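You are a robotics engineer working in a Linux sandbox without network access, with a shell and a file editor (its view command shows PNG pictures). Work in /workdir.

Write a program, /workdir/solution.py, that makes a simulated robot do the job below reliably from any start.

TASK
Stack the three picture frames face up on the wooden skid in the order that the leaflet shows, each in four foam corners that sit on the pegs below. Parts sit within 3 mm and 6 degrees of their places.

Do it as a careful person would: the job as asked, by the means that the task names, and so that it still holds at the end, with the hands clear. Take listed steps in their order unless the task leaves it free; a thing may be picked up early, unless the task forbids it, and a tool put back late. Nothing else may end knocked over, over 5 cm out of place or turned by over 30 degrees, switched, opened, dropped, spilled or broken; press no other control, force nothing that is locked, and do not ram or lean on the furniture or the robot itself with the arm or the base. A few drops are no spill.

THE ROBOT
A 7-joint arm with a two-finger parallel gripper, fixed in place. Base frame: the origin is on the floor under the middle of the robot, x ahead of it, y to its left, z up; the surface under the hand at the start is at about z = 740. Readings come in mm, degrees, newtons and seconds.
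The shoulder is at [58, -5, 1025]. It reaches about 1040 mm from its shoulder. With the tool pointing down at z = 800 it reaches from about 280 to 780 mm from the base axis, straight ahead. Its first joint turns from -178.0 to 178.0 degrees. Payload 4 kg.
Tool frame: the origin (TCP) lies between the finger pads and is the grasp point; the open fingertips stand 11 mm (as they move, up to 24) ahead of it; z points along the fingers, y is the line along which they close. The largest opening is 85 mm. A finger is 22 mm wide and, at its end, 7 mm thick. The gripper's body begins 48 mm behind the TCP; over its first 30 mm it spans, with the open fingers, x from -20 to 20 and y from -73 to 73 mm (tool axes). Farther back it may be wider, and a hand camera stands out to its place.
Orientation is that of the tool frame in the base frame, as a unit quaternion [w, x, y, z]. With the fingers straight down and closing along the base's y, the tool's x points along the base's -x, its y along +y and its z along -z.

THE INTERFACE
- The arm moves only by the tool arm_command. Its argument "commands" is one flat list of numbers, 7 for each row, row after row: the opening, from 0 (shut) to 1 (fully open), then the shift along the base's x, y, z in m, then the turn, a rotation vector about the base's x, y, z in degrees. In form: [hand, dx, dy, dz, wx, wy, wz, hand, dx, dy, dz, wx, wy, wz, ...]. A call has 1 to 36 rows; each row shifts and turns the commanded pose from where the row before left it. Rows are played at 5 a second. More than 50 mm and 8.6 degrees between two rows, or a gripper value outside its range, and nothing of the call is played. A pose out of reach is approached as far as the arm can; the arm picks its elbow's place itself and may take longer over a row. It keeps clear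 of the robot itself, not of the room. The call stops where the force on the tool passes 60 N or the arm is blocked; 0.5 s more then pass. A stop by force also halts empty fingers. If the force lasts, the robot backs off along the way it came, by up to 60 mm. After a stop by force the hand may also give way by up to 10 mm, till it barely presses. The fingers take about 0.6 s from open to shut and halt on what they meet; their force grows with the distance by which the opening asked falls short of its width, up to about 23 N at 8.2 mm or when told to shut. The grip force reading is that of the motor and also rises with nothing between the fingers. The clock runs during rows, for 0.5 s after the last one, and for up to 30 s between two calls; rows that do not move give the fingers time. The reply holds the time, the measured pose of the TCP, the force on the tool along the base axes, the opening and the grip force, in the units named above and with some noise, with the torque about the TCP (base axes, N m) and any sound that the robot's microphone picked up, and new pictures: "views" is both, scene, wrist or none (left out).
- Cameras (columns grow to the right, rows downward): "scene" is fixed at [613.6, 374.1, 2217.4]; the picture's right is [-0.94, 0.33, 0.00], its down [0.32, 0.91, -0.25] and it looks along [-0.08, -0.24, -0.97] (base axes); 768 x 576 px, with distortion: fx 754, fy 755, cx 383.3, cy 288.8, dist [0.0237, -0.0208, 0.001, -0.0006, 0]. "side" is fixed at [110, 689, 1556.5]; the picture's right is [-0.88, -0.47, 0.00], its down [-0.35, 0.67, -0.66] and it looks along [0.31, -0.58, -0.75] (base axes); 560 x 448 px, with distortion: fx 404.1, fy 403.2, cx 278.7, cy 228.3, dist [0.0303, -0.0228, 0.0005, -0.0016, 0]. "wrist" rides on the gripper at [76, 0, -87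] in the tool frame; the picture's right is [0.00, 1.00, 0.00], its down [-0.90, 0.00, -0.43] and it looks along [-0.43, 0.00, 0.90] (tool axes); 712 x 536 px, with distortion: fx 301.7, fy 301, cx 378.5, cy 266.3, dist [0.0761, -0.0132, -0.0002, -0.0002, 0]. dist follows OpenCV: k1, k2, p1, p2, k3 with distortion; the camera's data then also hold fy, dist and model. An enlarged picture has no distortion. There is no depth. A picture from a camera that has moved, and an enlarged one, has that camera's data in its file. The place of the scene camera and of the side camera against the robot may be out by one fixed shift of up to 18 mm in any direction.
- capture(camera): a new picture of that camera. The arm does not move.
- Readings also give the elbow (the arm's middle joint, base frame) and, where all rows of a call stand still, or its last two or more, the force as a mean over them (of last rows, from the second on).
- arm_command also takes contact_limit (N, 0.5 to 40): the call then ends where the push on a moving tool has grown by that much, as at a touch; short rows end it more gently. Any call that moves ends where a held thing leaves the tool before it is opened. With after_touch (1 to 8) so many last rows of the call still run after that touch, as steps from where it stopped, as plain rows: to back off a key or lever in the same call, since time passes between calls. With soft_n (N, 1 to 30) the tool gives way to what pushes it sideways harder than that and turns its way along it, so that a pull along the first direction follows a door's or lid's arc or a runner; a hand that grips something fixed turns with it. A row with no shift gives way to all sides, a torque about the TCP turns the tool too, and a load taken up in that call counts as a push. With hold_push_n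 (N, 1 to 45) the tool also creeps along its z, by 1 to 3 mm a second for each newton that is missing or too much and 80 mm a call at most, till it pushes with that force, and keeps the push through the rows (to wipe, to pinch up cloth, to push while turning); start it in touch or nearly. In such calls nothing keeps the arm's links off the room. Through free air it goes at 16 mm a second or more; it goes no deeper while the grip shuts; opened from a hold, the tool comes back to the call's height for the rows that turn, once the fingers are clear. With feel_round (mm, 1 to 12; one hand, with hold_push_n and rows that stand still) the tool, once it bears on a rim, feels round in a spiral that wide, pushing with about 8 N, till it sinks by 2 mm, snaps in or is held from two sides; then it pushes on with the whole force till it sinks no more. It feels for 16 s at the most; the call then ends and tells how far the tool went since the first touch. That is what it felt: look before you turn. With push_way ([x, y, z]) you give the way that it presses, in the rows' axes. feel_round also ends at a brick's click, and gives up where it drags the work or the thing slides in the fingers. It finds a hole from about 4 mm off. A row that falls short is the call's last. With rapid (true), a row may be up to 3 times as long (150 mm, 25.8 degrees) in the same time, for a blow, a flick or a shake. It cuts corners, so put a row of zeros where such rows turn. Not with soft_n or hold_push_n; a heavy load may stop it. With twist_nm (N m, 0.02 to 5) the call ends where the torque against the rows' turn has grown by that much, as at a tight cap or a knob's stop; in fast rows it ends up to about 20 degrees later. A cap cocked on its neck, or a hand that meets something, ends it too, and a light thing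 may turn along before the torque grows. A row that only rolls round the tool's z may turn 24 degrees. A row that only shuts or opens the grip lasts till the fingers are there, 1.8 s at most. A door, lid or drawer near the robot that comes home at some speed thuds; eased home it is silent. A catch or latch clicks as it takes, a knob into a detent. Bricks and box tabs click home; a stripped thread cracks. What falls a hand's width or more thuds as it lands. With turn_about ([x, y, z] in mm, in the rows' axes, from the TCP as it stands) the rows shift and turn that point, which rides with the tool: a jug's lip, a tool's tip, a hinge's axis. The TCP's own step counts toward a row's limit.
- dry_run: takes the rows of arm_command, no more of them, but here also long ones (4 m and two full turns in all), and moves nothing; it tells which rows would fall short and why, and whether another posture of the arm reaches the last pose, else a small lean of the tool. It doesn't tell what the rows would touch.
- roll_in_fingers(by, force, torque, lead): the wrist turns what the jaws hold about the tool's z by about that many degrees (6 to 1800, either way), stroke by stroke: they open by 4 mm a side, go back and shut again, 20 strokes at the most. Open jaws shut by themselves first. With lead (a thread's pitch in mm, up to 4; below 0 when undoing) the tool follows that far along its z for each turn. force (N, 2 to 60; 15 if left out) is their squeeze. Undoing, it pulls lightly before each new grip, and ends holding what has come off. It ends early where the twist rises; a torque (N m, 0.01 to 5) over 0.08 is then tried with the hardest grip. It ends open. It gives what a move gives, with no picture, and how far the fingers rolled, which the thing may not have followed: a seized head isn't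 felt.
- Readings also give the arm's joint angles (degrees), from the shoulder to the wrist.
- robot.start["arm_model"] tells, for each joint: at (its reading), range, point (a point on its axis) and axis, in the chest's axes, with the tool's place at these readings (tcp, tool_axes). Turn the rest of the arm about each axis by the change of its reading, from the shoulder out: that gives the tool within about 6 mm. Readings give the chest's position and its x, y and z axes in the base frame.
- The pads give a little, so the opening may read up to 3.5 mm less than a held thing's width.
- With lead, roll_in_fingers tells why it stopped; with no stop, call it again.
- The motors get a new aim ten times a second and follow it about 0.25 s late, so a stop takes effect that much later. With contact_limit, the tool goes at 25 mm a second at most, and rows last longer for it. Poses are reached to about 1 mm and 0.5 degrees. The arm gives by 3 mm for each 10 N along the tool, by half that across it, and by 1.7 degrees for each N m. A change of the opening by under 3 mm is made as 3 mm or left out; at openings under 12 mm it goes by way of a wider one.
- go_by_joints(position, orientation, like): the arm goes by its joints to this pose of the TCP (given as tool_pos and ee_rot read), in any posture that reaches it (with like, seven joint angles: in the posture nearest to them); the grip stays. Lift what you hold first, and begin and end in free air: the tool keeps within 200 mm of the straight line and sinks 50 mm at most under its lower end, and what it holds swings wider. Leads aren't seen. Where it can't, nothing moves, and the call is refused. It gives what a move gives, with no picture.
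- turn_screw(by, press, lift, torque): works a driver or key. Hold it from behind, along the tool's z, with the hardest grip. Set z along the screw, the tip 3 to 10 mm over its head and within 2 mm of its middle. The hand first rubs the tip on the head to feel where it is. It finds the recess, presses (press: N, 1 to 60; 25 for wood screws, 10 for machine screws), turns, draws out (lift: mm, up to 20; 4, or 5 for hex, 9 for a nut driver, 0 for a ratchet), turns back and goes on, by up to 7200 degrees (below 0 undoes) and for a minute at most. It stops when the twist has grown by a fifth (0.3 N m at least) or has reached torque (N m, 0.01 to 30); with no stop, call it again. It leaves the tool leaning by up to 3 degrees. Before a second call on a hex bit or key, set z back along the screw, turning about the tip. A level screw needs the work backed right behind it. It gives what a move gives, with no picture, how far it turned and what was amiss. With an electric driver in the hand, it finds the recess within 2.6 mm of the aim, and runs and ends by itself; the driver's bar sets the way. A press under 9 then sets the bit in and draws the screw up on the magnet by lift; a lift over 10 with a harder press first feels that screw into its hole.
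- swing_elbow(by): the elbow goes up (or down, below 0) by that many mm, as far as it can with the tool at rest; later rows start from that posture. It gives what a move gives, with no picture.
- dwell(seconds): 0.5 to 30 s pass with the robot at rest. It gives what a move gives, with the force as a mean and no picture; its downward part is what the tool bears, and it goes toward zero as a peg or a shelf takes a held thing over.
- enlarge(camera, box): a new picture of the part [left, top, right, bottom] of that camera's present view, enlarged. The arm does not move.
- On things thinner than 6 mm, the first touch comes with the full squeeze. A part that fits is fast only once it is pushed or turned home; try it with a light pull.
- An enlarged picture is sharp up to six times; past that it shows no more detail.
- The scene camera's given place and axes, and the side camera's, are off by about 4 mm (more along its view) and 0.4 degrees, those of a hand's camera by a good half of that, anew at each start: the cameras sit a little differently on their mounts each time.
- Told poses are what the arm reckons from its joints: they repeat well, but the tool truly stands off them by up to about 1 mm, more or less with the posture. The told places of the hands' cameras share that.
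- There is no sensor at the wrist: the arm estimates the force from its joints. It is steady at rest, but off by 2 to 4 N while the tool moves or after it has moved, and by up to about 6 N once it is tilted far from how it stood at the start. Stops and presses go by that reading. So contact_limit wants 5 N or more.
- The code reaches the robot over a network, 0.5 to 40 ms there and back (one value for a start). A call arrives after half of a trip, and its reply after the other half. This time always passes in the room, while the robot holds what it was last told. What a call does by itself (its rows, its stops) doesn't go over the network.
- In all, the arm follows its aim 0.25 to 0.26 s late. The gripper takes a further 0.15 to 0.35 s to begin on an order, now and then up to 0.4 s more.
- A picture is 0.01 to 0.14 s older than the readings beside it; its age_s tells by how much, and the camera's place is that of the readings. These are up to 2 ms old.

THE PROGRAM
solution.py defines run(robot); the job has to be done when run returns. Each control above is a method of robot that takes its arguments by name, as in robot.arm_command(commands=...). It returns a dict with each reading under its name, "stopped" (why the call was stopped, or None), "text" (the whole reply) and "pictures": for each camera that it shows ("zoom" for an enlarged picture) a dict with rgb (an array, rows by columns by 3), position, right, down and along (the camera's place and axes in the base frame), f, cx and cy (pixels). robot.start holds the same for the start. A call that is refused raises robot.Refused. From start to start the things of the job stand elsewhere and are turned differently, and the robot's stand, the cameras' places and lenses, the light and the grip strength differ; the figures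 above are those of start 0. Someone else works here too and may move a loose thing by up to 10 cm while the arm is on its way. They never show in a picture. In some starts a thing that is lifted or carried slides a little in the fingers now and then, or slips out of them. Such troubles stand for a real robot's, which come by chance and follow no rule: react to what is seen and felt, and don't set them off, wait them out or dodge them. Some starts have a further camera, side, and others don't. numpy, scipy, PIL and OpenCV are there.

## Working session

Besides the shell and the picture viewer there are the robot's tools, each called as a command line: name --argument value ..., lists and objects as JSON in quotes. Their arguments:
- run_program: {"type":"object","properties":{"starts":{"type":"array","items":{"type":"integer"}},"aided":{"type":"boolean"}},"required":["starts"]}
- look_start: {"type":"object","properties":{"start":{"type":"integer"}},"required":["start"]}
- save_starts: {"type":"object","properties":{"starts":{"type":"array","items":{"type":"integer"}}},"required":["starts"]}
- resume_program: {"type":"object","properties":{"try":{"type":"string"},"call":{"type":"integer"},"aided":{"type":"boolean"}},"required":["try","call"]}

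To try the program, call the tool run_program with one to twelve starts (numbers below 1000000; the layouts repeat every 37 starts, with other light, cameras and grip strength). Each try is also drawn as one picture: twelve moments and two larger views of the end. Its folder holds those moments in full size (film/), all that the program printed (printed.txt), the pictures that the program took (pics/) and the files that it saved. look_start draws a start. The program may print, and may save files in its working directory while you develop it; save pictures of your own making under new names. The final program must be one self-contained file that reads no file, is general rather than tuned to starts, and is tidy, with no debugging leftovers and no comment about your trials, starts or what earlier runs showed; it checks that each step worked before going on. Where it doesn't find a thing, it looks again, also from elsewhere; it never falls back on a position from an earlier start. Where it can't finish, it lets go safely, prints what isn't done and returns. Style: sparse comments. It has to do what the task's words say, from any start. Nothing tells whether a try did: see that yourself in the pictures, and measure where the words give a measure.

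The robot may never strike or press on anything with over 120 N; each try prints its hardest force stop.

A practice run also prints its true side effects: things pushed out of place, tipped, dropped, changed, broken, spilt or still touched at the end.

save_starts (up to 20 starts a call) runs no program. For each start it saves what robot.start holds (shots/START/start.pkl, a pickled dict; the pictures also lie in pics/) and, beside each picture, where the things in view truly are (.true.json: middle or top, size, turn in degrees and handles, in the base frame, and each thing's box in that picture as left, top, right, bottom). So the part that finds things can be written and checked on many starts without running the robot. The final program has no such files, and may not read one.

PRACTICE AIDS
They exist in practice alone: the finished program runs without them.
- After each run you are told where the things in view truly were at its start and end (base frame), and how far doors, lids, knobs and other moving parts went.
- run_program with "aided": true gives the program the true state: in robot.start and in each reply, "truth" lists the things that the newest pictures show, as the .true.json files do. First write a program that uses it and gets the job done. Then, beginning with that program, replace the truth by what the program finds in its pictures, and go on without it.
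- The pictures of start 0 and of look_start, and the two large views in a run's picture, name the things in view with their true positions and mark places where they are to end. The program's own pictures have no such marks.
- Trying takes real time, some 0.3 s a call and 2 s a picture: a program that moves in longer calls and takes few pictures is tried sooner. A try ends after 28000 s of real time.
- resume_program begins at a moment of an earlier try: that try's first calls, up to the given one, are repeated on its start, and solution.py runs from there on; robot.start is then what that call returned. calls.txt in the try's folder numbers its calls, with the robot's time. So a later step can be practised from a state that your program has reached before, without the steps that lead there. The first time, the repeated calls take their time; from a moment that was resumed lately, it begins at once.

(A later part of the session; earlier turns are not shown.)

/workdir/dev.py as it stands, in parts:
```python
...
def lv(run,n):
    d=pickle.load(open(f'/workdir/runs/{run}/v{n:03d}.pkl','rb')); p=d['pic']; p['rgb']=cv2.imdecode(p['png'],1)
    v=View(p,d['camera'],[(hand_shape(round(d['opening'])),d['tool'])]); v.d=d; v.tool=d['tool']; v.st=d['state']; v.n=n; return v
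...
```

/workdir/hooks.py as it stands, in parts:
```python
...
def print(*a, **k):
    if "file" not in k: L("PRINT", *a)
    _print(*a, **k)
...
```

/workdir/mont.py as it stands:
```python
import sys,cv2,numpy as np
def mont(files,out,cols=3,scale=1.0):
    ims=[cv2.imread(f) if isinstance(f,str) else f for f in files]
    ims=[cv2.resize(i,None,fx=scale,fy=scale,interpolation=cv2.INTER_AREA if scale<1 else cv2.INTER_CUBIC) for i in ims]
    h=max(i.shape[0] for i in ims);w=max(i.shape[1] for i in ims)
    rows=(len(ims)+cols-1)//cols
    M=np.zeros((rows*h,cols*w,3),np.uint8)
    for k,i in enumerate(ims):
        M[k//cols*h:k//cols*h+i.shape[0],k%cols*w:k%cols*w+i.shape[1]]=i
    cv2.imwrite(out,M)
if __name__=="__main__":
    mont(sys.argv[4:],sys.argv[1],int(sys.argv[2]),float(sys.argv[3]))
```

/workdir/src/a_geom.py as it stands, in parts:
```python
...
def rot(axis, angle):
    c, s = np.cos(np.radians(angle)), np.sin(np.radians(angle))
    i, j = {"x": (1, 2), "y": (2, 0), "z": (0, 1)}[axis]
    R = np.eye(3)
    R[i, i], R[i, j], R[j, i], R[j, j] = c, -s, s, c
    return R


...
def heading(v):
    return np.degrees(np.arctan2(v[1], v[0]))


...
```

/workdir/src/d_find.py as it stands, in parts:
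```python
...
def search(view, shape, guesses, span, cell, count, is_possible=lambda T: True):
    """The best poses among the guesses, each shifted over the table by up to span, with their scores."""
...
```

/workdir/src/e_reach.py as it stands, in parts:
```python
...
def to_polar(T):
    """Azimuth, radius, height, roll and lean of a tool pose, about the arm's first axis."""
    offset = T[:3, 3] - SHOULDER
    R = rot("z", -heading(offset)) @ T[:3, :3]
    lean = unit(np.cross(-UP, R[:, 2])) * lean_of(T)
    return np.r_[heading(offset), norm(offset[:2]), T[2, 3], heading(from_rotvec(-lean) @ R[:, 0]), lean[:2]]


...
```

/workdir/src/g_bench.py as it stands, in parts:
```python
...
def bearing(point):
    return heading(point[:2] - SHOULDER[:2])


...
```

run_program --starts '[74,75,76,77,78,79,80,81,82,83,84,85]'

```text
start 74: the program ran to its end; ended at 733 s after 404 calls; force stops 0; side effects: none; picture: runs/016_start74/film.png
truly, at the start (base frame, mm): wooden skid middle [469.0, 17.0, 757.0], turned -92.0 degrees; foam stacking corner middle [330.0, 92.0, 759.0], turned 53.0 degrees; foam stacking corner middle [492.0, -493.0, 759.0], turned 101.0 degrees; foam stacking corner middle [616.0, 37.0, 759.0], turned -174.0 degrees; foam stacking corner middle [358.0, -261.0, 765.0], turned -9.0 degrees; black picture frame middle [382.0, 247.0, 754.0], turned 3.0 degrees; foam stacking corner middle [324.0, -59.0, 759.0], turned 119.0 degrees; foam stacking corner middle [429.0, -244.0, 765.0], turned -90.0 degrees; foam stacking corner middle [509.0, -246.0, 765.0], turned -93.0 degrees; foam stacking corner middle [476.0, -165.0, 765.0], turned 11.0 degrees; red picture frame middle [567.0, 391.0, 754.0], turned -161.0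 degrees; foam stacking corner middle [367.0, -157.0, 765.0], turned -41.0 degrees; foam stacking corner middle [596.0, -292.0, 765.0], turned -13.0 degrees; foam stacking corner middle [317.0, -380.0, 763.0], turned -101.0 degrees; foam stacking corner middle [685.0, -423.0, 759.0], turned -31.0 degrees; gold picture frame middle [380.0, 435.0, 754.0], turned 86.0 degrees
truly, at the end (base frame, mm): wooden skid middle [469.0, 17.0, 757.0], turned -92.0 degrees; foam stacking corner middle [524.0, 87.0, 786.0], turned 178.0 degrees; foam stacking corner middle [414.0, -53.0, 848.0], turned -2.0 degrees; foam stacking corner middle [518.0, -57.0, 786.0], turned 88.0 degrees; foam stacking corner middle [415.0, -53.0, 817.0], turned -2.0 degrees; black picture frame middle [469.0, 17.0, 789.0], turned 88.0 degrees; foam stacking corner middle [420.0, 91.0, 786.0], turned -92.0 degrees; foam stacking corner middle [525.0, 88.0, 817.0], turned 178.0 degrees; foam stacking corner middle [419.0, 91.0, 817.0], turned -92.0 degrees; foam stacking corner middle [415.0, -53.0, 786.0], turned -2.0 degrees; red picture frame middle [469.0, 17.0, 820.0], turned -92.0 degrees; foam stacking corner middle [518.0, -57.0, 817.0], turned 88.0 degrees; foam stacking corner middle [518.0, -57.0, 848.0], turned 88.0 degrees; foam stacking corner middle [525.0, 88.0, 848.0], turned 178.0 degrees; foam stacking corner middle [420.0, 92.0, 848.0], turned -92.0 degrees; gold picture frame middle [469.0, 17.0, 851.0], turned 88.0 degrees
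Setback: the corner slipped out of the fingers.
Setback: the corner slipped out of the fingers.
Done: the three frames are stacked.
calls 404 clock 729.9 cpu 142 real 1674

start 75: the program ran to its end; ended at 1014 s after 406 calls; force stops 0; side effects: none; picture: runs/016_start75/film.png
truly, at the start (base frame, mm): wooden skid middle [421.0, 366.0, 757.0], turned -47.0 degrees; foam stacking corner middle [740.0, 98.0, 759.0], turned -141.0 degrees; foam stacking corner middle [569.0, 76.0, 765.0], turned 60.0 degrees; foam stacking corner middle [650.0, 26.0, 762.0], turned -57.0 degrees; foam stacking corner middle [680.0, 153.0, 765.0], turned 139.0 degrees; black picture frame middle [198.0, 457.0, 754.0], turned 42.0 degrees; foam stacking corner middle [268.0, 306.0, 759.0], turned 119.0 degrees; foam stacking corner middle [578.0, 161.0, 765.0], turned -43.0 degrees; foam stacking corner middle [635.0, 218.0, 765.0], turned -46.0 degrees; foam stacking corner middle [647.0, 334.0, 765.0], turned 26.0 degrees; red picture frame middle [275.0, 630.0, 754.0], turned -48.0 degrees; foam stacking corner middle [459.0, 84.0, 763.0], turned 109.0 degrees; foam stacking corner middle [342.0, 240.0, 759.0], turned -78.0 degrees; foam stacking corner middle [507.0, 515.0, 759.0], turned -142.0 degrees; foam stacking corner middle [799.0, 184.0, 763.0], turned -95.0 degrees; gold picture frame middle [78.0, 579.0, 754.0], turned 32.0 degrees
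truly, at the end (base frame, mm): wooden skid middle [421.0, 366.0, 757.0], turned -47.0 degrees; foam stacking corner middle [335.0, 383.0, 848.0], turned -47.0 degrees; foam stacking corner middle [434.0, 278.0, 817.0], turned 44.0 degrees; foam stacking corner middle [411.0, 454.0, 848.0], turned -137.0 degrees; foam stacking corner middle [509.0, 349.0, 848.0], turned 133.0 degrees; black picture frame middle [423.0, 367.0, 789.0], turned 133.0 degrees; foam stacking corner middle [410.0, 454.0, 786.0], turned -137.0 degrees; foam stacking corner middle [509.0, 349.0, 817.0], turned 133.0 degrees; foam stacking corner middle [411.0, 454.0, 817.0], turned -137.0 degrees; foam stacking corner middle [433.0, 279.0, 786.0], turned 44.0 degrees; red picture frame middle [423.0, 367.0, 820.0], turned 133.0 degrees; foam stacking corner middle [335.0, 384.0, 817.0], turned -47.0 degrees; foam stacking corner middle [509.0, 350.0, 786.0], turned 133.0 degrees; foam stacking corner middle [334.0, 383.0, 786.0], turned -46.0 degrees; foam stacking corner middle [434.0, 279.0, 848.0], turned 43.0 degrees; gold picture frame middle [423.0, 366.0, 851.0], turned 133.0 degrees
Done: the three frames are stacked.
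calls 406 clock 1010.9 cpu 437 real 2156

start 76: the program ran to its end; ended at 737 s after 415 calls; force stops 0; side effects: none; picture: runs/016_start76/film.png
truly, at the start (base frame, mm): wooden skid middle [450.0, -37.0, 757.0], turned -87.0 degrees; foam stacking corner middle [391.0, -215.0, 765.0], turned -49.0 degrees; foam stacking corner middle [309.0, -87.0, 759.0], turned -141.0 degrees; foam stacking corner middle [593.0, 7.0, 759.0], turned -87.0 degrees; foam stacking corner middle [697.0, -487.0, 759.0], turned -38.0 degrees; black picture frame middle [377.0, 185.0, 754.0], turned -5.0 degrees; foam stacking corner middle [292.0, -293.0, 764.0], turned -121.0 degrees; foam stacking corner middle [423.0, -295.0, 765.0], turned -88.0 degrees; foam stacking corner middle [513.0, -297.0, 765.0], turned -64.0 degrees; foam stacking corner middle [523.0, -201.0, 765.0], turned 55.0 degrees; red picture frame middle [555.0, 246.0, 754.0], turned -95.0 degrees; foam stacking corner middle [326.0, -406.0, 765.0], turned -142.0 degrees; foam stacking corner middle [732.0, -341.0, 759.0], turned -177.0 degrees; foam stacking corner middle [595.0, -216.0, 765.0], turned -1.0 degrees; foam stacking corner middle [429.0, -466.0, 759.0], turned -15.0 degrees; gold picture frame middle [376.0, 407.0, 754.0], turned 66.0 degrees
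truly, at the end (base frame, mm): wooden skid middle [450.0, -37.0, 757.0], turned -87.0 degrees; foam stacking corner middle [401.0, -111.0, 786.0], turned 2.0 degrees; foam stacking corner middle [499.0, 38.0, 786.0], turned -177.0 degrees; foam stacking corner middle [506.0, -107.0, 786.0], turned 93.0 degrees; foam stacking corner middle [401.0, -110.0, 848.0], turned 2.0 degrees; black picture frame middle [450.0, -36.0, 789.0], turned -87.0 degrees; foam stacking corner middle [401.0, -110.0, 817.0], turned 2.0 degrees; foam stacking corner middle [499.0, 38.0, 817.0], turned -177.0 degrees; foam stacking corner middle [396.0, 33.0, 817.0], turned -88.0 degrees; foam stacking corner middle [395.0, 33.0, 786.0], turned -88.0 degrees; red picture frame middle [451.0, -36.0, 820.0], turned -88.0 degrees; foam stacking corner middle [507.0, -108.0, 848.0], turned 92.0 degrees; foam stacking corner middle [500.0, 38.0, 848.0], turned -177.0 degrees; foam stacking corner middle [506.0, -107.0, 817.0], turned 93.0 degrees; foam stacking corner middle [396.0, 33.0, 848.0], turned -87.0 degrees; gold picture frame middle [451.0, -37.0, 851.0], turned 92.0 degrees
Setback: the grip on the corner failed.
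Setback: the arm did not arrive.
Done: the three frames are stacked.
calls 415 clock 732.9 cpu 134 real 1644

start 77: the program ran to its end; ended at 1035 s after 432 calls; force stops 0; side effects: none; picture: runs/016_start77/film.png
truly, at the start (base frame, mm): wooden skid middle [433.0, 264.0, 757.0], turned -147.0 degrees; foam stacking corner middle [501.0, 55.0, 765.0], turned -133.0 degrees; foam stacking corner middle [557.0, 112.0, 765.0], turned 137.0 degrees; foam stacking corner middle [647.0, -123.0, 762.0], turned 94.0 degrees; foam stacking corner middle [643.0, 206.0, 765.0], turned -130.0 degrees; black picture frame middle [257.0, 375.0, 754.0], turned 44.0 degrees; foam stacking corner middle [586.0, -11.0, 765.0], turned -138.0 degrees; foam stacking corner middle [614.0, 55.0, 765.0], turned -43.0 degrees; foam stacking corner middle [670.0, 112.0, 765.0], turned -46.0 degrees; foam stacking corner middle [786.0, -67.0, 759.0], turned 32.0 degrees; red picture frame middle [299.0, 581.0, 754.0], turned -41.0 degrees; foam stacking corner middle [847.0, 4.0, 759.0], turned -68.0 degrees; foam stacking corner middle [741.0, 158.0, 765.0], turned 81.0 degrees; foam stacking corner middle [735.0, 6.0, 765.0], turned -135.0 degrees; foam stacking corner middle [911.0, 261.0, 759.0], turned 89.0 degrees; gold picture frame middle [59.0, 507.0, 753.0], turned 154.0 degrees
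truly, at the end (base frame, mm): wooden skid middle [433.0, 264.0, 757.0], turned -147.0 degrees; foam stacking corner middle [465.0, 347.0, 786.0], turned -147.0 degrees; foam stacking corner middle [401.0, 181.0, 786.0], turned 33.0 degrees; foam stacking corner middle [402.0, 181.0, 848.0], turned 33.0 degrees; foam stacking corner middle [522.0, 260.0, 786.0], turned 123.0 degrees; black picture frame middle [433.0, 265.0, 789.0], turned 33.0 degrees; foam stacking corner middle [522.0, 260.0, 817.0], turned 124.0 degrees; foam stacking corner middle [344.0, 269.0, 786.0], turned -57.0 degrees; foam stacking corner middle [402.0, 181.0, 817.0], turned 33.0 degrees; foam stacking corner middle [464.0, 348.0, 848.0], turned -147.0 degrees; red picture frame middle [432.0, 265.0, 820.0], turned -147.0 degrees; foam stacking corner middle [343.0, 269.0, 848.0], turned -57.0 degrees; foam stacking corner middle [464.0, 347.0, 817.0], turned -147.0 degrees; foam stacking corner middle [344.0, 269.0, 817.0], turned -57.0 degrees; foam stacking corner middle [523.0, 260.0, 848.0], turned 124.0 degrees; gold picture frame middle [433.0, 265.0, 851.0], turned -146.0 degrees
Done: the three frames are stacked.
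calls 432 clock 1033.0 cpu 463 real 2211

start 78: the program ran to its end; ended at 603 s after 342 calls; force stops 0; side effects: none; picture: runs/016_start78/film.png
truly, at the start (base frame, mm): wooden skid middle [535.0, 37.0, 757.0], turned 2.0 degrees; foam stacking corner middle [367.0, -162.0, 765.0], turned -168.0 degrees; foam stacking corner middle [477.0, -89.0, 765.0], turned -87.0 degrees; foam stacking corner middle [347.0, 12.0, 759.0], turned 116.0 degrees; foam stacking corner middle [565.0, 192.0, 763.0], turned -17.0 degrees; black picture frame middle [403.0, 265.0, 754.0], turned -163.0 degrees; foam stacking corner middle [630.0, -334.0, 763.0], turned -103.0 degrees; foam stacking corner middle [473.0, -195.0, 765.0], turned -88.0 degrees; foam stacking corner middle [543.0, -188.0, 765.0], turned 101.0 degrees; foam stacking corner middle [805.0, -246.0, 759.0], turned 29.0 degrees; red picture frame middle [626.0, 419.0, 754.0], turned -19.0 degrees; foam stacking corner middle [474.0, -308.0, 765.0], turned -69.0 degrees; foam stacking corner middle [504.0, -450.0, 759.0], turned 167.0 degrees; foam stacking corner middle [553.0, -275.0, 765.0], turned 93.0 degrees; foam stacking corner middle [645.0, -236.0, 765.0], turned 48.0 degrees; gold picture frame middle [362.0, 464.0, 753.0], turned -92.0 degrees
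truly, at the end (base frame, mm): wooden skid middle [535.0, 37.0, 757.0], turned 2.0 degrees; foam stacking corner middle [609.0, -13.0, 817.0], turned 92.0 degrees; foam stacking corner middle [466.0, -17.0, 786.0], turned 2.0 degrees; foam stacking corner middle [606.0, 91.0, 786.0], turned -178.0 degrees; foam stacking corner middle [609.0, -13.0, 786.0], turned 92.0 degrees; black picture frame middle [536.0, 37.0, 789.0], turned -178.0 degrees; foam stacking corner middle [610.0, -14.0, 848.0], turned 92.0 degrees; foam stacking corner middle [466.0, -17.0, 817.0], turned 2.0 degrees; foam stacking corner middle [463.0, 87.0, 786.0], turned -88.0 degrees; foam stacking corner middle [606.0, 92.0, 848.0], turned -178.0 degrees; red picture frame middle [536.0, 37.0, 820.0], turned 2.0 degrees; foam stacking corner middle [466.0, -17.0, 848.0], turned 2.0 degrees; foam stacking corner middle [462.0, 88.0, 848.0], turned -88.0 degrees; foam stacking corner middle [462.0, 87.0, 817.0], turned -88.0 degrees; foam stacking corner middle [606.0, 92.0, 817.0], turned -178.0 degrees; gold picture frame middle [537.0, 37.0, 851.0], turned -178.0 degrees
Done: the three frames are stacked.
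calls 342 clock 599.6 cpu 133 real 1513

start 79: the program ran to its end; ended at 634 s after 355 calls; force stops 0; side effects: none; picture: runs/016_start79/film.png
truly, at the start (base frame, mm): wooden skid middle [340.0, 358.0, 757.0], turned -48.0 degrees; foam stacking corner middle [540.0, 343.0, 765.0], turned 37.0 degrees; foam stacking corner middle [196.0, 273.0, 759.0], turned 56.0 degrees; foam stacking corner middle [495.0, 256.0, 765.0], turned -61.0 degrees; foam stacking corner middle [782.0, 313.0, 759.0], turned -140.0 degrees; black picture frame middle [105.0, 438.0, 754.0], turned 138.0 degrees; foam stacking corner middle [401.0, 112.0, 765.0], turned -101.0 degrees; foam stacking corner middle [508.0, 161.0, 765.0], turned -43.0 degrees; foam stacking corner middle [564.0, 218.0, 765.0], turned -46.0 degrees; foam stacking corner middle [444.0, 460.0, 759.0], turned -35.0 degrees; red picture frame middle [182.0, 701.0, 754.0], turned -39.0 degrees; foam stacking corner middle [682.0, 70.0, 759.0], turned -6.0 degrees; foam stacking corner middle [605.0, 292.0, 765.0], turned 161.0 degrees; foam stacking corner middle [597.0, 10.0, 759.0], turned 82.0 degrees; foam stacking corner middle [494.0, 50.0, 765.0], turned 41.0 degrees; gold picture frame middle [13.0, 612.0, 754.0], turned -38.0 degrees
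truly, at the end (base frame, mm): wooden skid middle [340.0, 357.0, 757.0], turned -47.0 degrees; foam stacking corner middle [350.0, 269.0, 786.0], turned 43.0 degrees; foam stacking corner middle [329.0, 446.0, 786.0], turned -137.0 degrees; foam stacking corner middle [253.0, 376.0, 786.0], turned -48.0 degrees; foam stacking corner middle [252.0, 376.0, 848.0], turned -47.0 degrees; black picture frame middle [339.0, 358.0, 789.0], turned 132.0 degrees; foam stacking corner middle [426.0, 340.0, 817.0], turned 133.0 degrees; foam stacking corner middle [329.0, 447.0, 817.0], turned -137.0 degrees; foam stacking corner middle [253.0, 376.0, 817.0], turned -47.0 degrees; foam stacking corner middle [426.0, 340.0, 786.0], turned 133.0 degrees; red picture frame middle [339.0, 359.0, 820.0], turned -47.0 degrees; foam stacking corner middle [351.0, 270.0, 848.0], turned 43.0 degrees; foam stacking corner middle [351.0, 269.0, 817.0], turned 43.0 degrees; foam stacking corner middle [329.0, 447.0, 848.0], turned -137.0 degrees; foam stacking corner middle [426.0, 341.0, 848.0], turned 133.0 degrees; gold picture frame middle [338.0, 359.0, 851.0], turned -47.0 degrees
Done: the three frames are stacked.
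calls 355 clock 631.2 cpu 125 real 1472

start 80: the program ran to its end; ended at 1024 s after 482 calls; force stops 0; side effects: none; picture: runs/016_start80/film.png
truly, at the start (base frame, mm): wooden skid middle [387.0, 338.0, 757.0], turned -45.0 degrees; foam stacking corner middle [516.0, -31.0, 764.0], turned -99.0 degrees; foam stacking corner middle [620.0, 279.0, 765.0], turned -50.0 degrees; foam stacking corner middle [504.0, 428.0, 759.0], turned 137.0 degrees; foam stacking corner middle [582.0, 367.0, 762.0], turned -148.0 degrees; black picture frame middle [143.0, 475.0, 754.0], turned 120.0 degrees; foam stacking corner middle [276.0, 223.0, 759.0], turned 71.0 degrees; foam stacking corner middle [543.0, 126.0, 765.0], turned -43.0 degrees; foam stacking corner middle [585.0, 187.0, 765.0], turned 120.0 degrees; foam stacking corner middle [744.0, -10.0, 759.0], turned -146.0 degrees; red picture frame middle [223.0, 666.0, 754.0], turned -70.0 degrees; foam stacking corner middle [800.0, 104.0, 759.0], turned -76.0 degrees; foam stacking corner middle [577.0, 55.0, 765.0], turned 106.0 degrees; foam stacking corner middle [684.0, 61.0, 762.0], turned -76.0 degrees; foam stacking corner middle [690.0, 242.0, 765.0], turned -79.0 degrees; gold picture frame middle [-5.0, 571.0, 752.0], turned -133.0 degrees
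truly, at the end (base frame, mm): wooden skid middle [388.0, 338.0, 757.0], turned -45.0 degrees; foam stacking corner middle [477.0, 323.0, 848.0], turned 134.0 degrees; foam stacking corner middle [401.0, 250.0, 786.0], turned 45.0 degrees; foam stacking corner middle [476.0, 323.0, 786.0], turned 135.0 degrees; foam stacking corner middle [300.0, 352.0, 786.0], turned -45.0 degrees; black picture frame middle [387.0, 338.0, 789.0], turned 135.0 degrees; foam stacking corner middle [373.0, 425.0, 786.0], turned -135.0 degrees; foam stacking corner middle [373.0, 425.0, 817.0], turned -135.0 degrees; foam stacking corner middle [476.0, 323.0, 817.0], turned 135.0 degrees; foam stacking corner middle [401.0, 250.0, 848.0], turned 44.0 degrees; red picture frame middle [387.0, 339.0, 820.0], turned -45.0 degrees; foam stacking corner middle [300.0, 353.0, 848.0], turned -45.0 degrees; foam stacking corner middle [401.0, 250.0, 817.0], turned 44.0 degrees; foam stacking corner middle [373.0, 426.0, 848.0], turned -135.0 degrees; foam stacking corner middle [300.0, 352.0, 817.0], turned -45.0 degrees; gold picture frame middle [387.0, 339.0, 851.0], turned -45.0 degrees
Setback: the gold frame does not go into its place.
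Done: the three frames are stacked.
calls 482 clock 1021.8 cpu 366 real 2237

start 81: the program ran to its end; ended at 694 s after 378 calls; force stops 0; side effects: none; picture: runs/016_start81/film.png
truly, at the start (base frame, mm): wooden skid middle [348.0, 442.0, 757.0], turned -54.0 degrees; foam stacking corner middle [297.0, 273.0, 759.0], turned 112.0 degrees; foam stacking corner middle [619.0, 32.0, 759.0], turned -112.0 degrees; foam stacking corner middle [482.0, 315.0, 765.0], turned 73.0 degrees; foam stacking corner middle [534.0, 378.0, 765.0], turned -15.0 degrees; black picture frame middle [151.0, 540.0, 754.0], turned 45.0 degrees; foam stacking corner middle [406.0, 126.0, 759.0], turned 137.0 degrees; foam stacking corner middle [508.0, 232.0, 765.0], turned -43.0 degrees; foam stacking corner middle [564.0, 288.0, 765.0], turned -46.0 degrees; foam stacking corner middle [840.0, 330.0, 759.0], turned 80.0 degrees; red picture frame middle [218.0, 716.0, 754.0], turned -45.0 degrees; foam stacking corner middle [537.0, 108.0, 765.0], turned 133.0 degrees; foam stacking corner middle [603.0, 148.0, 764.0], turned 84.0 degrees; foam stacking corner middle [786.0, 198.0, 759.0], turned -23.0 degrees; foam stacking corner middle [683.0, 315.0, 765.0], turned 94.0 degrees; gold picture frame middle [4.0, 659.0, 754.0], turned 89.0 degrees
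truly, at the end (base frame, mm): wooden skid middle [348.0, 442.0, 757.0], turned -54.0 degrees; foam stacking corner middle [433.0, 415.0, 786.0], turned 126.0 degrees; foam stacking corner middle [348.0, 532.0, 848.0], turned -142.0 degrees; foam stacking corner middle [348.0, 531.0, 786.0], turned -144.0 degrees; foam stacking corner middle [264.0, 469.0, 786.0], turned -53.0 degrees; black picture frame middle [349.0, 442.0, 789.0], turned 126.0 degrees; foam stacking corner middle [348.0, 532.0, 817.0], turned -142.0 degrees; foam stacking corner middle [349.0, 353.0, 786.0], turned 36.0 degrees; foam stacking corner middle [433.0, 415.0, 817.0], turned 127.0 degrees; foam stacking corner middle [350.0, 353.0, 848.0], turned 37.0 degrees; red picture frame middle [349.0, 443.0, 820.0], turned 126.0 degrees; foam stacking corner middle [350.0, 353.0, 817.0], turned 37.0 degrees; foam stacking corner middle [434.0, 415.0, 848.0], turned 127.0 degrees; foam stacking corner middle [264.0, 470.0, 848.0], turned -53.0 degrees; foam stacking corner middle [264.0, 470.0, 817.0], turned -53.0 degrees; gold picture frame middle [350.0, 442.0, 851.0], turned 126.0 degrees
Done: the three frames are stacked.
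calls 378 clock 690.6 cpu 157 real 1649

start 82: the program ran to its end; ended at 666 s after 381 calls; force stops 0; side effects: none; picture: runs/016_start82/film.png
truly, at the start (base frame, mm): wooden skid middle [420.0, 396.0, 757.0], turned -45.0 degrees; foam stacking corner middle [306.0, 272.0, 759.0], turned 78.0 degrees; foam stacking corner middle [488.0, 170.0, 765.0], turned -114.0 degrees; foam stacking corner middle [556.0, 285.0, 765.0], turned 2.0 degrees; foam stacking corner middle [651.0, 330.0, 765.0], turned -24.0 degrees; black picture frame middle [218.0, 478.0, 754.0], turned 43.0 degrees; foam stacking corner middle [414.0, 129.0, 763.0], turned -37.0 degrees; foam stacking corner middle [578.0, 161.0, 765.0], turned -43.0 degrees; foam stacking corner middle [603.0, 224.0, 765.0], turned 135.0 degrees; foam stacking corner middle [705.0, 183.0, 765.0], turned -88.0 degrees; red picture frame middle [291.0, 651.0, 754.0], turned -47.0 degrees; foam stacking corner middle [763.0, -10.0, 759.0], turned -60.0 degrees; foam stacking corner middle [610.0, 46.0, 765.0], turned -20.0 degrees; foam stacking corner middle [794.0, 95.0, 759.0], turned 151.0 degrees; foam stacking corner middle [856.0, 272.0, 759.0], turned 40.0 degrees; gold picture frame middle [62.0, 603.0, 754.0], turned -10.0 degrees
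truly, at the end (base frame, mm): wooden skid middle [420.0, 396.0, 757.0], turned -45.0 degrees; foam stacking corner middle [508.0, 383.0, 786.0], turned 135.0 degrees; foam stacking corner middle [332.0, 410.0, 786.0], turned -45.0 degrees; foam stacking corner middle [406.0, 484.0, 786.0], turned -135.0 degrees; foam stacking corner middle [435.0, 309.0, 786.0], turned 45.0 degrees; black picture frame middle [421.0, 397.0, 789.0], turned 135.0 degrees; foam stacking corner middle [406.0, 485.0, 817.0], turned -135.0 degrees; foam stacking corner middle [333.0, 410.0, 817.0], turned -45.0 degrees; foam stacking corner middle [509.0, 383.0, 817.0], turned 135.0 degrees; foam stacking corner middle [436.0, 310.0, 817.0], turned 45.0 degrees; red picture frame middle [421.0, 398.0, 820.0], turned -44.0 degrees; foam stacking corner middle [436.0, 310.0, 848.0], turned 45.0 degrees; foam stacking corner middle [509.0, 384.0, 848.0], turned 136.0 degrees; foam stacking corner middle [333.0, 411.0, 848.0], turned -45.0 degrees; foam stacking corner middle [405.0, 485.0, 848.0], turned -135.0 degrees; gold picture frame middle [420.0, 398.0, 851.0], turned -45.0 degrees
Done: the three frames are stacked.
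calls 381 clock 665.4 cpu 126 real 1546

start 83: the program ran to its end; ended at 1058 s after 549 calls; force stops 0; side effects: none; picture: runs/016_start83/film.png
truly, at the start (base frame, mm): wooden skid middle [373.0, 338.0, 757.0], turned -40.0 degrees; foam stacking corner middle [316.0, 160.0, 759.0], turned 94.0 degrees; foam stacking corner middle [655.0, 255.0, 765.0], turned 69.0 degrees; foam stacking corner middle [236.0, 258.0, 759.0], turned 116.0 degrees; foam stacking corner middle [570.0, 345.0, 763.0], turned -107.0 degrees; black picture frame middle [162.0, 433.0, 754.0], turned 131.0 degrees; foam stacking corner middle [488.0, 44.0, 765.0], turned -42.0 degrees; foam stacking corner middle [543.0, 126.0, 765.0], turned -43.0 degrees; foam stacking corner middle [600.0, 182.0, 765.0], turned -46.0 degrees; foam stacking corner middle [666.0, 106.0, 765.0], turned 9.0 degrees; red picture frame middle [235.0, 599.0, 754.0], turned -49.0 degrees; foam stacking corner middle [557.0, -23.0, 765.0], turned -93.0 degrees; foam stacking corner middle [528.0, 234.0, 765.0], turned -168.0 degrees; foam stacking corner middle [818.0, 255.0, 759.0], turned -115.0 degrees; foam stacking corner middle [463.0, 170.0, 765.0], turned -114.0 degrees; gold picture frame middle [54.0, 545.0, 754.0], turned 41.0 degrees
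truly, at the end (base frame, mm): wooden skid middle [373.0, 338.0, 757.0], turned -40.0 degrees; foam stacking corner middle [351.0, 425.0, 786.0], turned -130.0 degrees; foam stacking corner middle [395.0, 253.0, 817.0], turned 51.0 degrees; foam stacking corner middle [462.0, 332.0, 786.0], turned 140.0 degrees; foam stacking corner middle [463.0, 332.0, 817.0], turned 140.0 degrees; black picture frame middle [374.0, 339.0, 789.0], turned 140.0 degrees; foam stacking corner middle [396.0, 253.0, 848.0], turned 49.0 degrees; foam stacking corner middle [351.0, 425.0, 817.0], turned -130.0 degrees; foam stacking corner middle [285.0, 345.0, 817.0], turned -40.0 degrees; foam stacking corner middle [463.0, 331.0, 848.0], turned 140.0 degrees; red picture frame middle [374.0, 339.0, 820.0], turned -40.0 degrees; foam stacking corner middle [352.0, 425.0, 848.0], turned -130.0 degrees; foam stacking corner middle [285.0, 345.0, 786.0], turned -40.0 degrees; foam stacking corner middle [286.0, 346.0, 848.0], turned -39.0 degrees; foam stacking corner middle [395.0, 253.0, 786.0], turned 51.0 degrees; gold picture frame middle [374.0, 339.0, 851.0], turned 140.0 degrees
Setback: the grip on the corner failed.
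Setback: the grip on the corner failed.
Setback: the corner slipped out of the fingers.
Setback: the corner does not sit in its place.
Setback: the corner does not sit in its place.
Setback: the corner does not sit in its place.
Setback: the corner does not sit in its place.
Done: the three frames are stacked.
calls 549 clock 1055.5 cpu 302 real 2163

start 84: the program ran to its end; ended at 672 s after 370 calls; force stops 0; side effects: none; picture: runs/016_start84/film.png
truly, at the start (base frame, mm): wooden skid middle [373.0, 414.0, 757.0], turned -39.0 degrees; foam stacking corner middle [725.0, 167.0, 762.0], turned -50.0 degrees; foam stacking corner middle [365.0, 124.0, 764.0], turned -3.0 degrees; foam stacking corner middle [233.0, 330.0, 759.0], turned -158.0 degrees; foam stacking corner middle [565.0, 327.0, 765.0], turned -41.0 degrees; black picture frame middle [141.0, 482.0, 754.0], turned 48.0 degrees; foam stacking corner middle [318.0, 224.0, 759.0], turned 136.0 degrees; foam stacking corner middle [514.0, 156.0, 765.0], turned -41.0 degrees; foam stacking corner middle [538.0, 238.0, 765.0], turned 42.0 degrees; foam stacking corner middle [624.0, 273.0, 765.0], turned 46.0 degrees; red picture frame middle [135.0, 733.0, 754.0], turned -26.0 degrees; foam stacking corner middle [521.0, -8.0, 765.0], turned -78.0 degrees; foam stacking corner middle [449.0, 61.0, 765.0], turned -78.0 degrees; foam stacking corner middle [638.0, 141.0, 765.0], turned 143.0 degrees; foam stacking corner middle [682.0, 218.0, 765.0], turned 139.0 degrees; gold picture frame middle [27.0, 585.0, 754.0], turned 48.0 degrees
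truly, at the end (base frame, mm): wooden skid middle [373.0, 415.0, 757.0], turned -39.0 degrees; foam stacking corner middle [285.0, 421.0, 848.0], turned -39.0 degrees; foam stacking corner middle [351.0, 501.0, 817.0], turned -129.0 degrees; foam stacking corner middle [463.0, 410.0, 786.0], turned 141.0 degrees; foam stacking corner middle [285.0, 420.0, 786.0], turned -39.0 degrees; black picture frame middle [374.0, 416.0, 789.0], turned 141.0 degrees; foam stacking corner middle [351.0, 501.0, 786.0], turned -129.0 degrees; foam stacking corner middle [285.0, 421.0, 817.0], turned -39.0 degrees; foam stacking corner middle [396.0, 330.0, 786.0], turned 51.0 degrees; foam stacking corner middle [463.0, 410.0, 817.0], turned 141.0 degrees; red picture frame middle [374.0, 417.0, 820.0], turned -39.0 degrees; foam stacking corner middle [396.0, 331.0, 848.0], turned 51.0 degrees; foam stacking corner middle [396.0, 331.0, 817.0], turned 51.0 degrees; foam stacking corner middle [351.0, 502.0, 848.0], turned -129.0 degrees; foam stacking corner middle [464.0, 410.0, 848.0], turned 141.0 degrees; gold picture frame middle [373.0, 416.0, 851.0], turned 141.0 degrees
Setback: the grip on the corner failed.
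Done: the three frames are stacked.
calls 370 clock 669.0 cpu 154 real 1564

start 85: the program ran to its end; ended at 635 s after 365 calls; force stops 0; side effects: none; picture: runs/016_start85/film.png
truly, at the start (base frame, mm): wooden skid middle [467.0, 171.0, 757.0], turned -92.0 degrees; foam stacking corner middle [326.0, 90.0, 759.0], turned -79.0 degrees; foam stacking corner middle [315.0, 180.0, 759.0], turned 50.0 degrees; foam stacking corner middle [768.0, -244.0, 759.0], turned 106.0 degrees; foam stacking corner middle [608.0, 94.0, 759.0], turned 159.0 degrees; black picture frame middle [375.0, 409.0, 754.0], turned -4.0 degrees; foam stacking corner middle [373.0, -306.0, 759.0], turned 87.0 degrees; foam stacking corner middle [421.0, -128.0, 765.0], turned 44.0 degrees; foam stacking corner middle [503.0, -95.0, 765.0], turned -91.0 degrees; foam stacking corner middle [607.0, -28.0, 765.0], turned -145.0 degrees; red picture frame middle [576.0, 525.0, 754.0], turned 156.0 degrees; foam stacking corner middle [339.0, -143.0, 765.0], turned -83.0 degrees; foam stacking corner middle [457.0, -252.0, 759.0], turned 151.0 degrees; foam stacking corner middle [284.0, -44.0, 762.0], turned 87.0 degrees; foam stacking corner middle [556.0, -168.0, 765.0], turned -134.0 degrees; gold picture frame middle [348.0, 598.0, 754.0], turned 164.0 degrees
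truly, at the end (base frame, mm): wooden skid middle [467.0, 171.0, 757.0], turned -92.0 degrees; foam stacking corner middle [418.0, 245.0, 786.0], turned -92.0 degrees; foam stacking corner middle [517.0, 97.0, 786.0], turned 88.0 degrees; foam stacking corner middle [414.0, 100.0, 848.0], turned -1.0 degrees; foam stacking corner middle [522.0, 241.0, 786.0], turned 178.0 degrees; black picture frame middle [468.0, 171.0, 789.0], turned 88.0 degrees; foam stacking corner middle [417.0, 246.0, 848.0], turned -92.0 degrees; foam stacking corner middle [417.0, 245.0, 817.0], turned -92.0 degrees; foam stacking corner middle [518.0, 97.0, 817.0], turned 88.0 degrees; foam stacking corner middle [414.0, 100.0, 786.0], turned -2.0 degrees; red picture frame middle [468.0, 171.0, 820.0], turned -91.0 degrees; foam stacking corner middle [414.0, 100.0, 817.0], turned -1.0 degrees; foam stacking corner middle [522.0, 242.0, 848.0], turned 178.0 degrees; foam stacking corner middle [522.0, 242.0, 817.0], turned 178.0 degrees; foam stacking corner middle [518.0, 96.0, 848.0], turned 89.0 degrees; gold picture frame middle [467.0, 170.0, 851.0], turned -91.0 degrees
Done: the three frames are stacked.
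calls 365 clock 631.6 cpu 116 real 1458
```

```bash
cd /workdir && for s in 75 76 77 80 83 84; do echo == $s; grep -E "TROUBLE|PRINT|loosen|GONE|> survey|> read_leaf" runs/016_start$s/log.txt | cut -c1-170 | head -24; done; grep -n -A12 "> press_home" runs/016_start75/log.txt | sed -n 57,84p | cut -c1-190
```

```text
== 75
[  2   15.2     2] > survey
[ 73  348.4   329]   missing {'black': 1, 'red': 1, 'gold': 1} GONE <corner? [665.7 501.8 777.5] yaw -104.6 tilt 164.6> NEW <corner [506.6 515.7 736.3] yaw -142.4 tilt 0.
[ 80  418.9   360] > read_leaflet
[406 1010.9   437] PRINT Done: the three frames are stacked.
[406 1010.9   437] PRINT calls 406 clock 1010.9 cpu 437 real 2156
== 76
[  2   14.7     2] > survey
[ 31   58.9    32] > read_leaflet
[ 51   99.3    38] ! TROUBLE in take the grip on the corner failed
[ 51   99.3    38] PRINT Setback: the grip on the corner failed.
[ 59  113.6    42]   missing {} GONE <corner? [593.7   7.9 739.7] yaw -87.3 tilt 0.4> NEW <corner [580.5 -45.6 739.5] yaw -86.1 tilt 0.3>
[360  637.0   115] ! TROUBLE in put the arm did not arrive
[360  637.0   115] PRINT Setback: the arm did not arrive.
[415  732.9   134] PRINT Done: the three frames are stacked.
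[415  732.9   134] PRINT calls 415 clock 732.9 cpu 134 real 1644
== 77
[  2   14.1     1] > survey
[ 62  257.4   267]   missing {'skid': 1, 'black': 1, 'red': 1, 'gold': 1, 'corner': 6} GONE <corner? [481.3 -86.4 766.3] yaw 21.4 tilt 64.1> NEW <corner [848.5   2.1 733.
[ 84  432.0   379] > read_leaflet
[432 1033.0   463] PRINT Done: the three frames are stacked.
[432 1033.0   463] PRINT calls 432 clock 1033.0 cpu 463 real 2211
== 80
[  2    4.1     1] > survey
[ 34   70.6    56] > read_leaflet
[394  727.8   186] ! TROUBLE in put the gold frame does not go into its place
[394  727.8   186] PRINT Setback: the gold frame does not go into its place.
[422  776.8   209] > loosen [<corner? [-71.8 -51.8  62. ] yaw 0.0 tilt 0.0>]
[429  820.5   264]   missing {'corner': 1} GONE <corner?? [478.3 299.8 900.1] yaw -130.0 tilt 95.8> <corner? [460.3 351.7 913.3] yaw 144.5 tilt 93.2> NEW <corner? [447.7 
[436  852.2   334]   missing {'corner': 1} GONE <corner?? [460.6 332.  830.2] yaw 139.6 tilt 16.2> NEW <corner? [460.7 331.2 829.2] yaw 139.2 tilt 15.1> <corner? [615.1 4
[439  927.5   348]   missing {} GONE <corner? [314.4 496.8 766.6] yaw -142.5 tilt 78.6> 
[482 1021.8   366] PRINT Done: the three frames are stacked.
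[482 1021.8   366] PRINT calls 482 clock 1021.8 cpu 366 real 2237
== 83
[  2    2.4     1] > survey
[ 33   56.7    42] > read_leaflet
[272  465.9   105] ! TROUBLE in take the grip on the corner failed
[272  465.9   105] PRINT Setback: the grip on the corner failed.
[280  475.8   117]   missing {} GONE <corner?? [488.3  40.5 738. ] yaw -42.1 tilt 5.6> NEW <corner [488.3  40.4 738. ] yaw -42.1 tilt 5.6>
[293  513.5   123] ! TROUBLE in take the grip on the corner failed
[293  513.5   123] PRINT Setback: the grip on the corner failed.
[351  637.5   149] ! TROUBLE in put the corner slipped out of the fingers
[351  637.5   149] PRINT Setback: the corner slipped out of the fingers.
[400  730.8   174] ! TROUBLE in put the corner does not sit in its place
[400  730.8   174] PRINT Setback: the corner does not sit in its place.
[430  794.0   196] ! TROUBLE in put the corner does not sit in its place
[430  794.0   196] PRINT Setback: the corner does not sit in its place.
[460  844.6   214] ! TROUBLE in put the corner does not sit in its place
[460  844.6   214] PRINT Setback: the corner does not sit in its place.
[490  902.4   230] ! TROUBLE in put the corner does not sit in its place
[490  902.4   230] PRINT Setback: the corner does not sit in its place.
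[496  907.4   269]   missing {'corner': 1} GONE <corner?? [398.4 255.8 825. ] yaw 51.7 tilt 10.3> NEW <corner? [398.3 256.  825.5] yaw 51.6 tilt 10.3>
[549 1055.5   302] PRINT Done: the three frames are stacked.
[549 1055.5   302] PRINT calls 549 clock 1055.5 cpu 302 real 2163
== 84
[  2    2.6     1] > survey
[ 33   70.5    51] > read_leaflet
[151  278.6    87] ! TROUBLE in take the grip on the corner failed
[151  278.6    87] PRINT Setback: the grip on the corner failed.
[156  285.0    90]   missing {} GONE <corner? [622.1 273.9 746. ] yaw 45.9 tilt 0.4> NEW <corner [548.7 290.9 746. ] yaw 48.0 tilt 0.2>
[370  669.0   154] PRINT Done: the three frames are stacked.
[370  669.0   154] PRINT calls 370 clock 669.0 cpu 154 real 1564
293:[186  606.3   381] > press_home [419.6 365.4 781.1] yaw 133.4 tilt 0.2
294-[187  607.6   381]   . arm_c 3 [386.5 332.  865. ] F [0.8, 0.2, -2.6] op 22.0 24.7 [42 33 -5 97  4 51 85] joints allow a turn about the tool's z of: [320.0, -140.0]
295-[188  609.6   381]   . arm_c 7 [386.2 331.6 838.6] F [-0.2, 0.9, -0.6] op 22.0 24.6 [43 36 -5 99  4 46 84] joints allow a turn about the tool's z of: [320.0, -140.0]
296-[189  609.6   381]    fit measure_held v 92 sup 0.74 share 0.57 [419.3 365.4 809.3] yaw 133.6 tilt 0.4 d [-0.3  0.5 -0.1 -0.3  0.2  0. ]
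297-[190  612.8   381]   . arm_c 12 [386.  332.4 809.3] F [-0.8, 0.0, 0.9] op 22.0 24.5 [ 44  38  -3 100   4  42  84] joints allow a turn about the tool's z of: [320.0, -140.0] | stopped in 
298-[190  612.8   381] < press_home True
299-[190  612.8   381] > let_go
300-[191  614.5   381]   . arm_c 4 [386.4 332.5 809.3] F [-0.7, 0.1, -0.7] op 42.4 0.1 [ 44  38  -3 100   4  42  85] joints allow a turn about the tool's z of: [320.0, -140.0]
301-[192  616.1   381]   . arm_c 5 [386.8 332.4 863.6] F [-1.2, 0.9, -1.8] op 42.0 0.1 [43 33 -4 98  4 50 85] joints allow a turn about the tool's z of: [320.0, -140.0]
302-[192  616.1   381] < let_go <black [419.2 366.2 780.1] yaw 133.5 tilt 0.4>
303-[193  617.0   381]   . arm_c 2 [400.7 314.1 861.5] F [-1.3, 1.2, -0.9] op 42.0 0.1 [39 33 -4 98  3 49 88] joints allow a turn about the tool's z of: [320.0, -140.0]
304-[194  617.0   381] > add_to_stack <black [419.2 366.2 780.1] yaw 133.5 tilt 0.4> [ 0.  0. 14.] yaw 0.0 tilt 0.0
305-[194  617.0   381] > choose corner [[-71.8 -51.8  31. ] yaw 0.0 tilt 0.0]
--
327:[206  641.6   388] > press_home [507.8 350.  798.7] yaw 133.3 tilt 0.3
328-[207  645.2   388]   . arm_c 4 [518.8 338.7 881.6] F [-2.3, 0.5, -0.2] op 47.7 7.0 [ 58  48  43  74 -32  70 -61] joints allow a turn about the tool's z of: [130.0, -290.0]
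329-[208  647.8   388]   . arm_c 10 [519.5 339.7 839.6] F [-0.3, 0.5, 0.3] op 47.7 6.9 [ 57  51  41  76 -34  66 -60] joints allow a turn about the tool's z of: [130.0, -290.0]
330-[209  647.8   388]    fit measure_held v 98 sup 0.73 share 0.53 [508.7 350.5 810.3] yaw 133.5 tilt 0.3 d [-0.3  0.  -0.5  0.  -0.1 -0. ]
331-[210  648.8   388]   . arm_c 2 [518.4 339.  839.8] F [0.0, 0.7, -0.3] op 47.7 7.1 [ 57  51  41  76 -34  66 -59] joints allow a turn about the tool's z of: [130.0, -290.0]
332-[211  650.5   388]   . arm_c 6 [518.7 339.2 826.4] F [-0.4, 0.9, 2.9] op 47.7 7.0 [ 57  52  40  76 -34  64 -59] joints allow a turn about the tool's z of: [130.0, -290.0]
333-[211  650.5   388] < press_home True
334-[211  650.5   388] > let_go
335-[212  652.2   388]   . arm_c 4 [518.7 339.2 826.4] F [-1.0, 1.1, 0.4] op 64.4 0.2 [ 57  52  40  77 -35  64 -59] joints allow a turn about the tool's z of: [130.0, -290.0]
336-[213  653.8   388]   . arm_c 5 [518.5 339.2 880.3] F [-0.7, 0.3, -1.5] op 64.4 0.0 [ 58  49  43  73 -33  71 -61] joints allow a turn about the tool's z of: [130.0, -290.0]
337-[213  653.8   388] < let_go <corner [507.6 350.  797.2] yaw 133.5 tilt 0.4>
338-[214  654.9   388]   . arm_c 3 [485.7 371.5 880.1] F [-0.9, -0.8, -0.9] op 64.4 0.0 [ 63  48  43  75 -32  70 -65] joints allow a turn about the tool's z of: [130.0, -300.0]
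339-[215  654.9   388] > add_to_stack <corner [507.6 350.  797.2] yaw 133.5 tilt 0.4> [-71.8 -51.8  31. ] yaw 0.0 tilt 0.0
--
```

```bash
cd /workdir && cat > t28.py <<'EOF'
from dev import *
import re
np.set_printoptions(suppress=True,precision=1)
allr=[]
for run in ['012_start38','012_start44','013_start37','013_start39','014_start41','014_start46','015_start49','015_start52','015_start47']:
    L=open(f'runs/{run}/log.txt').read().split('\n')
    for i,l in enumerate(L):
        if '> add_to_stack <' in l and 'corner' not in l and '< let_go' in L[i-2]:
            name=re.search(r'<(\w+)',l).group(1)
            j=i
            while '> press_home' not in L[j]: j-=1
            seat=np.array(re.search(r'press_home \[([^\]]*)\]',L[j]).group(1).split(),float)
            k=[x for x in L[j:i] if 'fit measure_held' in x][-1]
            n=int(re.search(r' v (\d+)',k).group(1)); est=np.array(re.search(r'share \S+ \[([^\]]*)\]',k).group(1).split(),float)
            rel=np.array(re.search(r'<\w+ \[([^\]]*)\]',l).group(1).split(),float)
            def tr(n,nm):
                t=[x for x in lv(run,n).d['truth'] or [] if nm in x['name']]
                return np.array(t[0]['centre']) if t else np.full(3,np.nan)
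            sk=tr(n+1,'skid'); a=tr(n,name); b=tr(n+1,name)
            v=lv(run,n+1); tool=v.tool
            R=rot('z',-bearing(sk)); X=rot('z',-heading(lv(run,n).tool[:,0]))
            row=[(seat-sk),(est-a),(a-sk),(b-a),(b-sk),(rel-seat)]
            allr.append([(R@r)[:2] for r in row]+[(X@r)[:2] for r in row])
            print(run[4:],name[:3],'roll %4.0f'%to_polar(lv(run,n).tool)[3],*[(R@r)[:2] for r in row],'z',round(seat[2]-b[2]+8,1),round(est[2]-a[2]+8,1))
A=np.array(allr)
print('seat-skid | est-true held | held-skid | moved | final-skid | release-seat')
print('radial', *np.nanmean(A,0)[:6].round(2).tolist()); print('sd', *np.nanstd(A,0)[:6].round(2).tolist())
print('tool  ', *np.nanmean(A,0)[6:].round(2).tolist())
EOF
python3 t28.py
```

```text
start38 bla roll  -92 [-1.6  0.7] [-0.4  0.7] [-1.4  0. ] [ 1.4 -0. ] [0. 0.] [0.7 0.3] z 0.0 -0.5
start38 red roll  -92 [-1.6  0. ] [-0.8  1. ] [-0.7 -0.7] [0. 0.] [-0.7 -0.7] [0.6 0.1] z 0.8 0.6
start38 gol roll  -92 [-1.2 -0.1] [-1.5  1.2] [-0.  -1.4] [0.  1.4] [0. 0.] [0. 0.] z 0.5 -0.1
start44 bla roll   66 [0.3 0.3] [0.1 0.3] [0. 0.] [0. 0.] [0. 0.] [ 0.4 -0.4] z 0.9 1.0
start44 red roll   71 [ 0.2 -0.5] [0.3 0.2] [-0.8 -0.5] [1.7 1.1] [0.8 0.5] [0.8 0.6] z 0.6 0.5
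start44 gol roll   67 [-0.1  0.5] [ 0.1 -0.8] [-0.5  0.8] [ 0.5 -0.8] [0. 0.] [ 0.9 -0.4] z 0.6 0.3
start37 bla roll   85 [ 0.6 -1.5] [ 0.3 -1.3] [0. 0.] [ 1. -0.] [ 1. -0.] [0.2 0.3] z 1.0 0.7
start37 red roll  -14 [ 2.3 -1.1] [ 1.4 -0.7] [ 1. -1.] [-1.  1.] [0. 0.] [-0.6  0.5] z 0.1 0.7
start37 gol roll   85 [ 0.4 -1.6] [ 0.4 -1.3] [-0. -1.] [0. 1.] [0. 0.] [0.4 0.7] z 1.3 0.4
start39 bla roll   18 [ 0.1 -0.7] [ 0.4 -0.8] [ 0.1 -1. ] [-0.1  1. ] [0. 0.] [ 0.  -0.3] z 1.0 0.8
start39 red roll  -83 [-0.6 -1.5] [-0.8 -2.2] [-0.1  1. ] [0. 0.] [-0.1  1. ] [-0.3  0.3] z 1.1 0.8
start39 gol roll   98 [-1.   0.9] [-0.   0.1] [-1.  -0.1] [0.9 1.1] [-0.1  1. ] [ 0.5 -0.2] z 0.0 0.8
start41 bla roll   -8 [-0.5  0. ] [-0.9 -0.1] [0. 0.] [1.1 0.9] [1.1 0.9] [0.3 0.4] z -0.1 0.5
start41 bla roll   -9 [-0.8  0.5] [-0.8 -0.7] [0.1 1. ] [-0.1 -1. ] [0. 0.] [ 0.3 -0.5] z -0.2 0.2
start41 red roll    3 [-0.9  0.1] [-0.6 -0.6] [0.1 1. ] [0. 0.] [0.1 1. ] [0.3 0.3] z 0.5 0.6
start41 red roll    3 [-0.8  0.3] [-0.9  0.2] [ 1.  -0.1] [-0.9  1.1] [0.1 1. ] [0.2 0.4] z 0.2 0.1
start41 gol roll   -9 [-0.4 -0.2] [-0.4  0.1] [0. 0.] [ 1.  -0.1] [ 1.  -0.1] [0.3 0.2] z 0.6 0.1
start46 bla roll  -87 [1.7 0.7] [2.2 1.1] [-0.7 -0.7] [ 0.7 -0.7] [-0.1 -1.4] [-0.1 -0.4] z 0.8 0.2
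start46 red roll  -87 [ 0.9 -0.1] [1.7 1.4] [-0.8 -2.1] [-0.7  0.7] [-1.5 -1.4] [-0.4 -0.7] z 0.6 0.5
start46 gol roll   93 [ 0.6 -1.6] [1.2 0.6] [-0.1 -1.4] [-0.7 -0.7] [-0.8 -2.1] [-0.4  0.3] z 0.9 1.0
start49 bla roll   96 [0.6 0.7] [0.4 0.5] [-0.8  0.6] [ 0.8 -0.6] [0. 0.] [-0.2  0.1] z 0.6 0.6
start49 red roll  -85 [1.4 0.7] [ 1.5 -0.5] [-0.1  1.4] [0. 0.] [-0.1  1.4] [0.5 0.5] z 0.2 1.0
start49 gol roll   94 [0.3 1.6] [0.7 0.6] [-0.1  1.4] [0. 0.] [-0.1  1.4] [0.7 0.4] z 0.3 0.1
start52 bla roll  -81 [-1. -1.] [-0.2 -1.5] [-0.8  0.6] [0. 0.] [-0.8  0.6] [-0.1  0.2] z 0.0 0.7
start52 red roll  -80 [-0.7  0.6] [-0.3 -0.9] [-0.2  1.4] [ 0.8 -0.6] [0.6 0.8] [ 0.6 -0.7] z 1.1 1.4
start52 red roll  101 [-1.4  1.5] [-0.7  0.5] [-0.8  0.6] [0. 0.] [-0.8  0.6] [ 0.9 -0.1] z 0.5 0.6
start52 gol roll  101 [-0.9  0.3] [-0.7  0.6] [0. 0.] [ 0.8 -0.6] [ 0.8 -0.6] [ 1.1 -0.3] z 0.3 0.8
start47 bla roll   88 [ 0.2 -1. ] [ 0.4 -0.7] [0. 0.] [0. 0.] [0. 0.] [ 0.1 -0. ] z 1.3 0.6
start47 red roll   87 [ 0.  -0.5] [ 0.7 -0.9] [0. 0.] [0.2 1.4] [0.2 1.4] [-0.8  0.8] z 0.9 1.0
seat-skid | est-true held | held-skid | moved | final-skid | release-seat
radial [-0.13, -0.07] [0.1, -0.13] [-0.24, -0.01] [0.26, 0.19] [0.02, 0.19] [0.24, 0.08]
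sd [0.95, 0.87] [0.89, 0.88] [0.52, 0.9] [0.65, 0.71] [0.57, 0.84] [0.47, 0.4]
tool   [-0.05, -0.16] [-0.11, -0.2] [0.09, -0.02] [0.06, 0.01] [0.15, -0.01] [0.11, -0.07]
```

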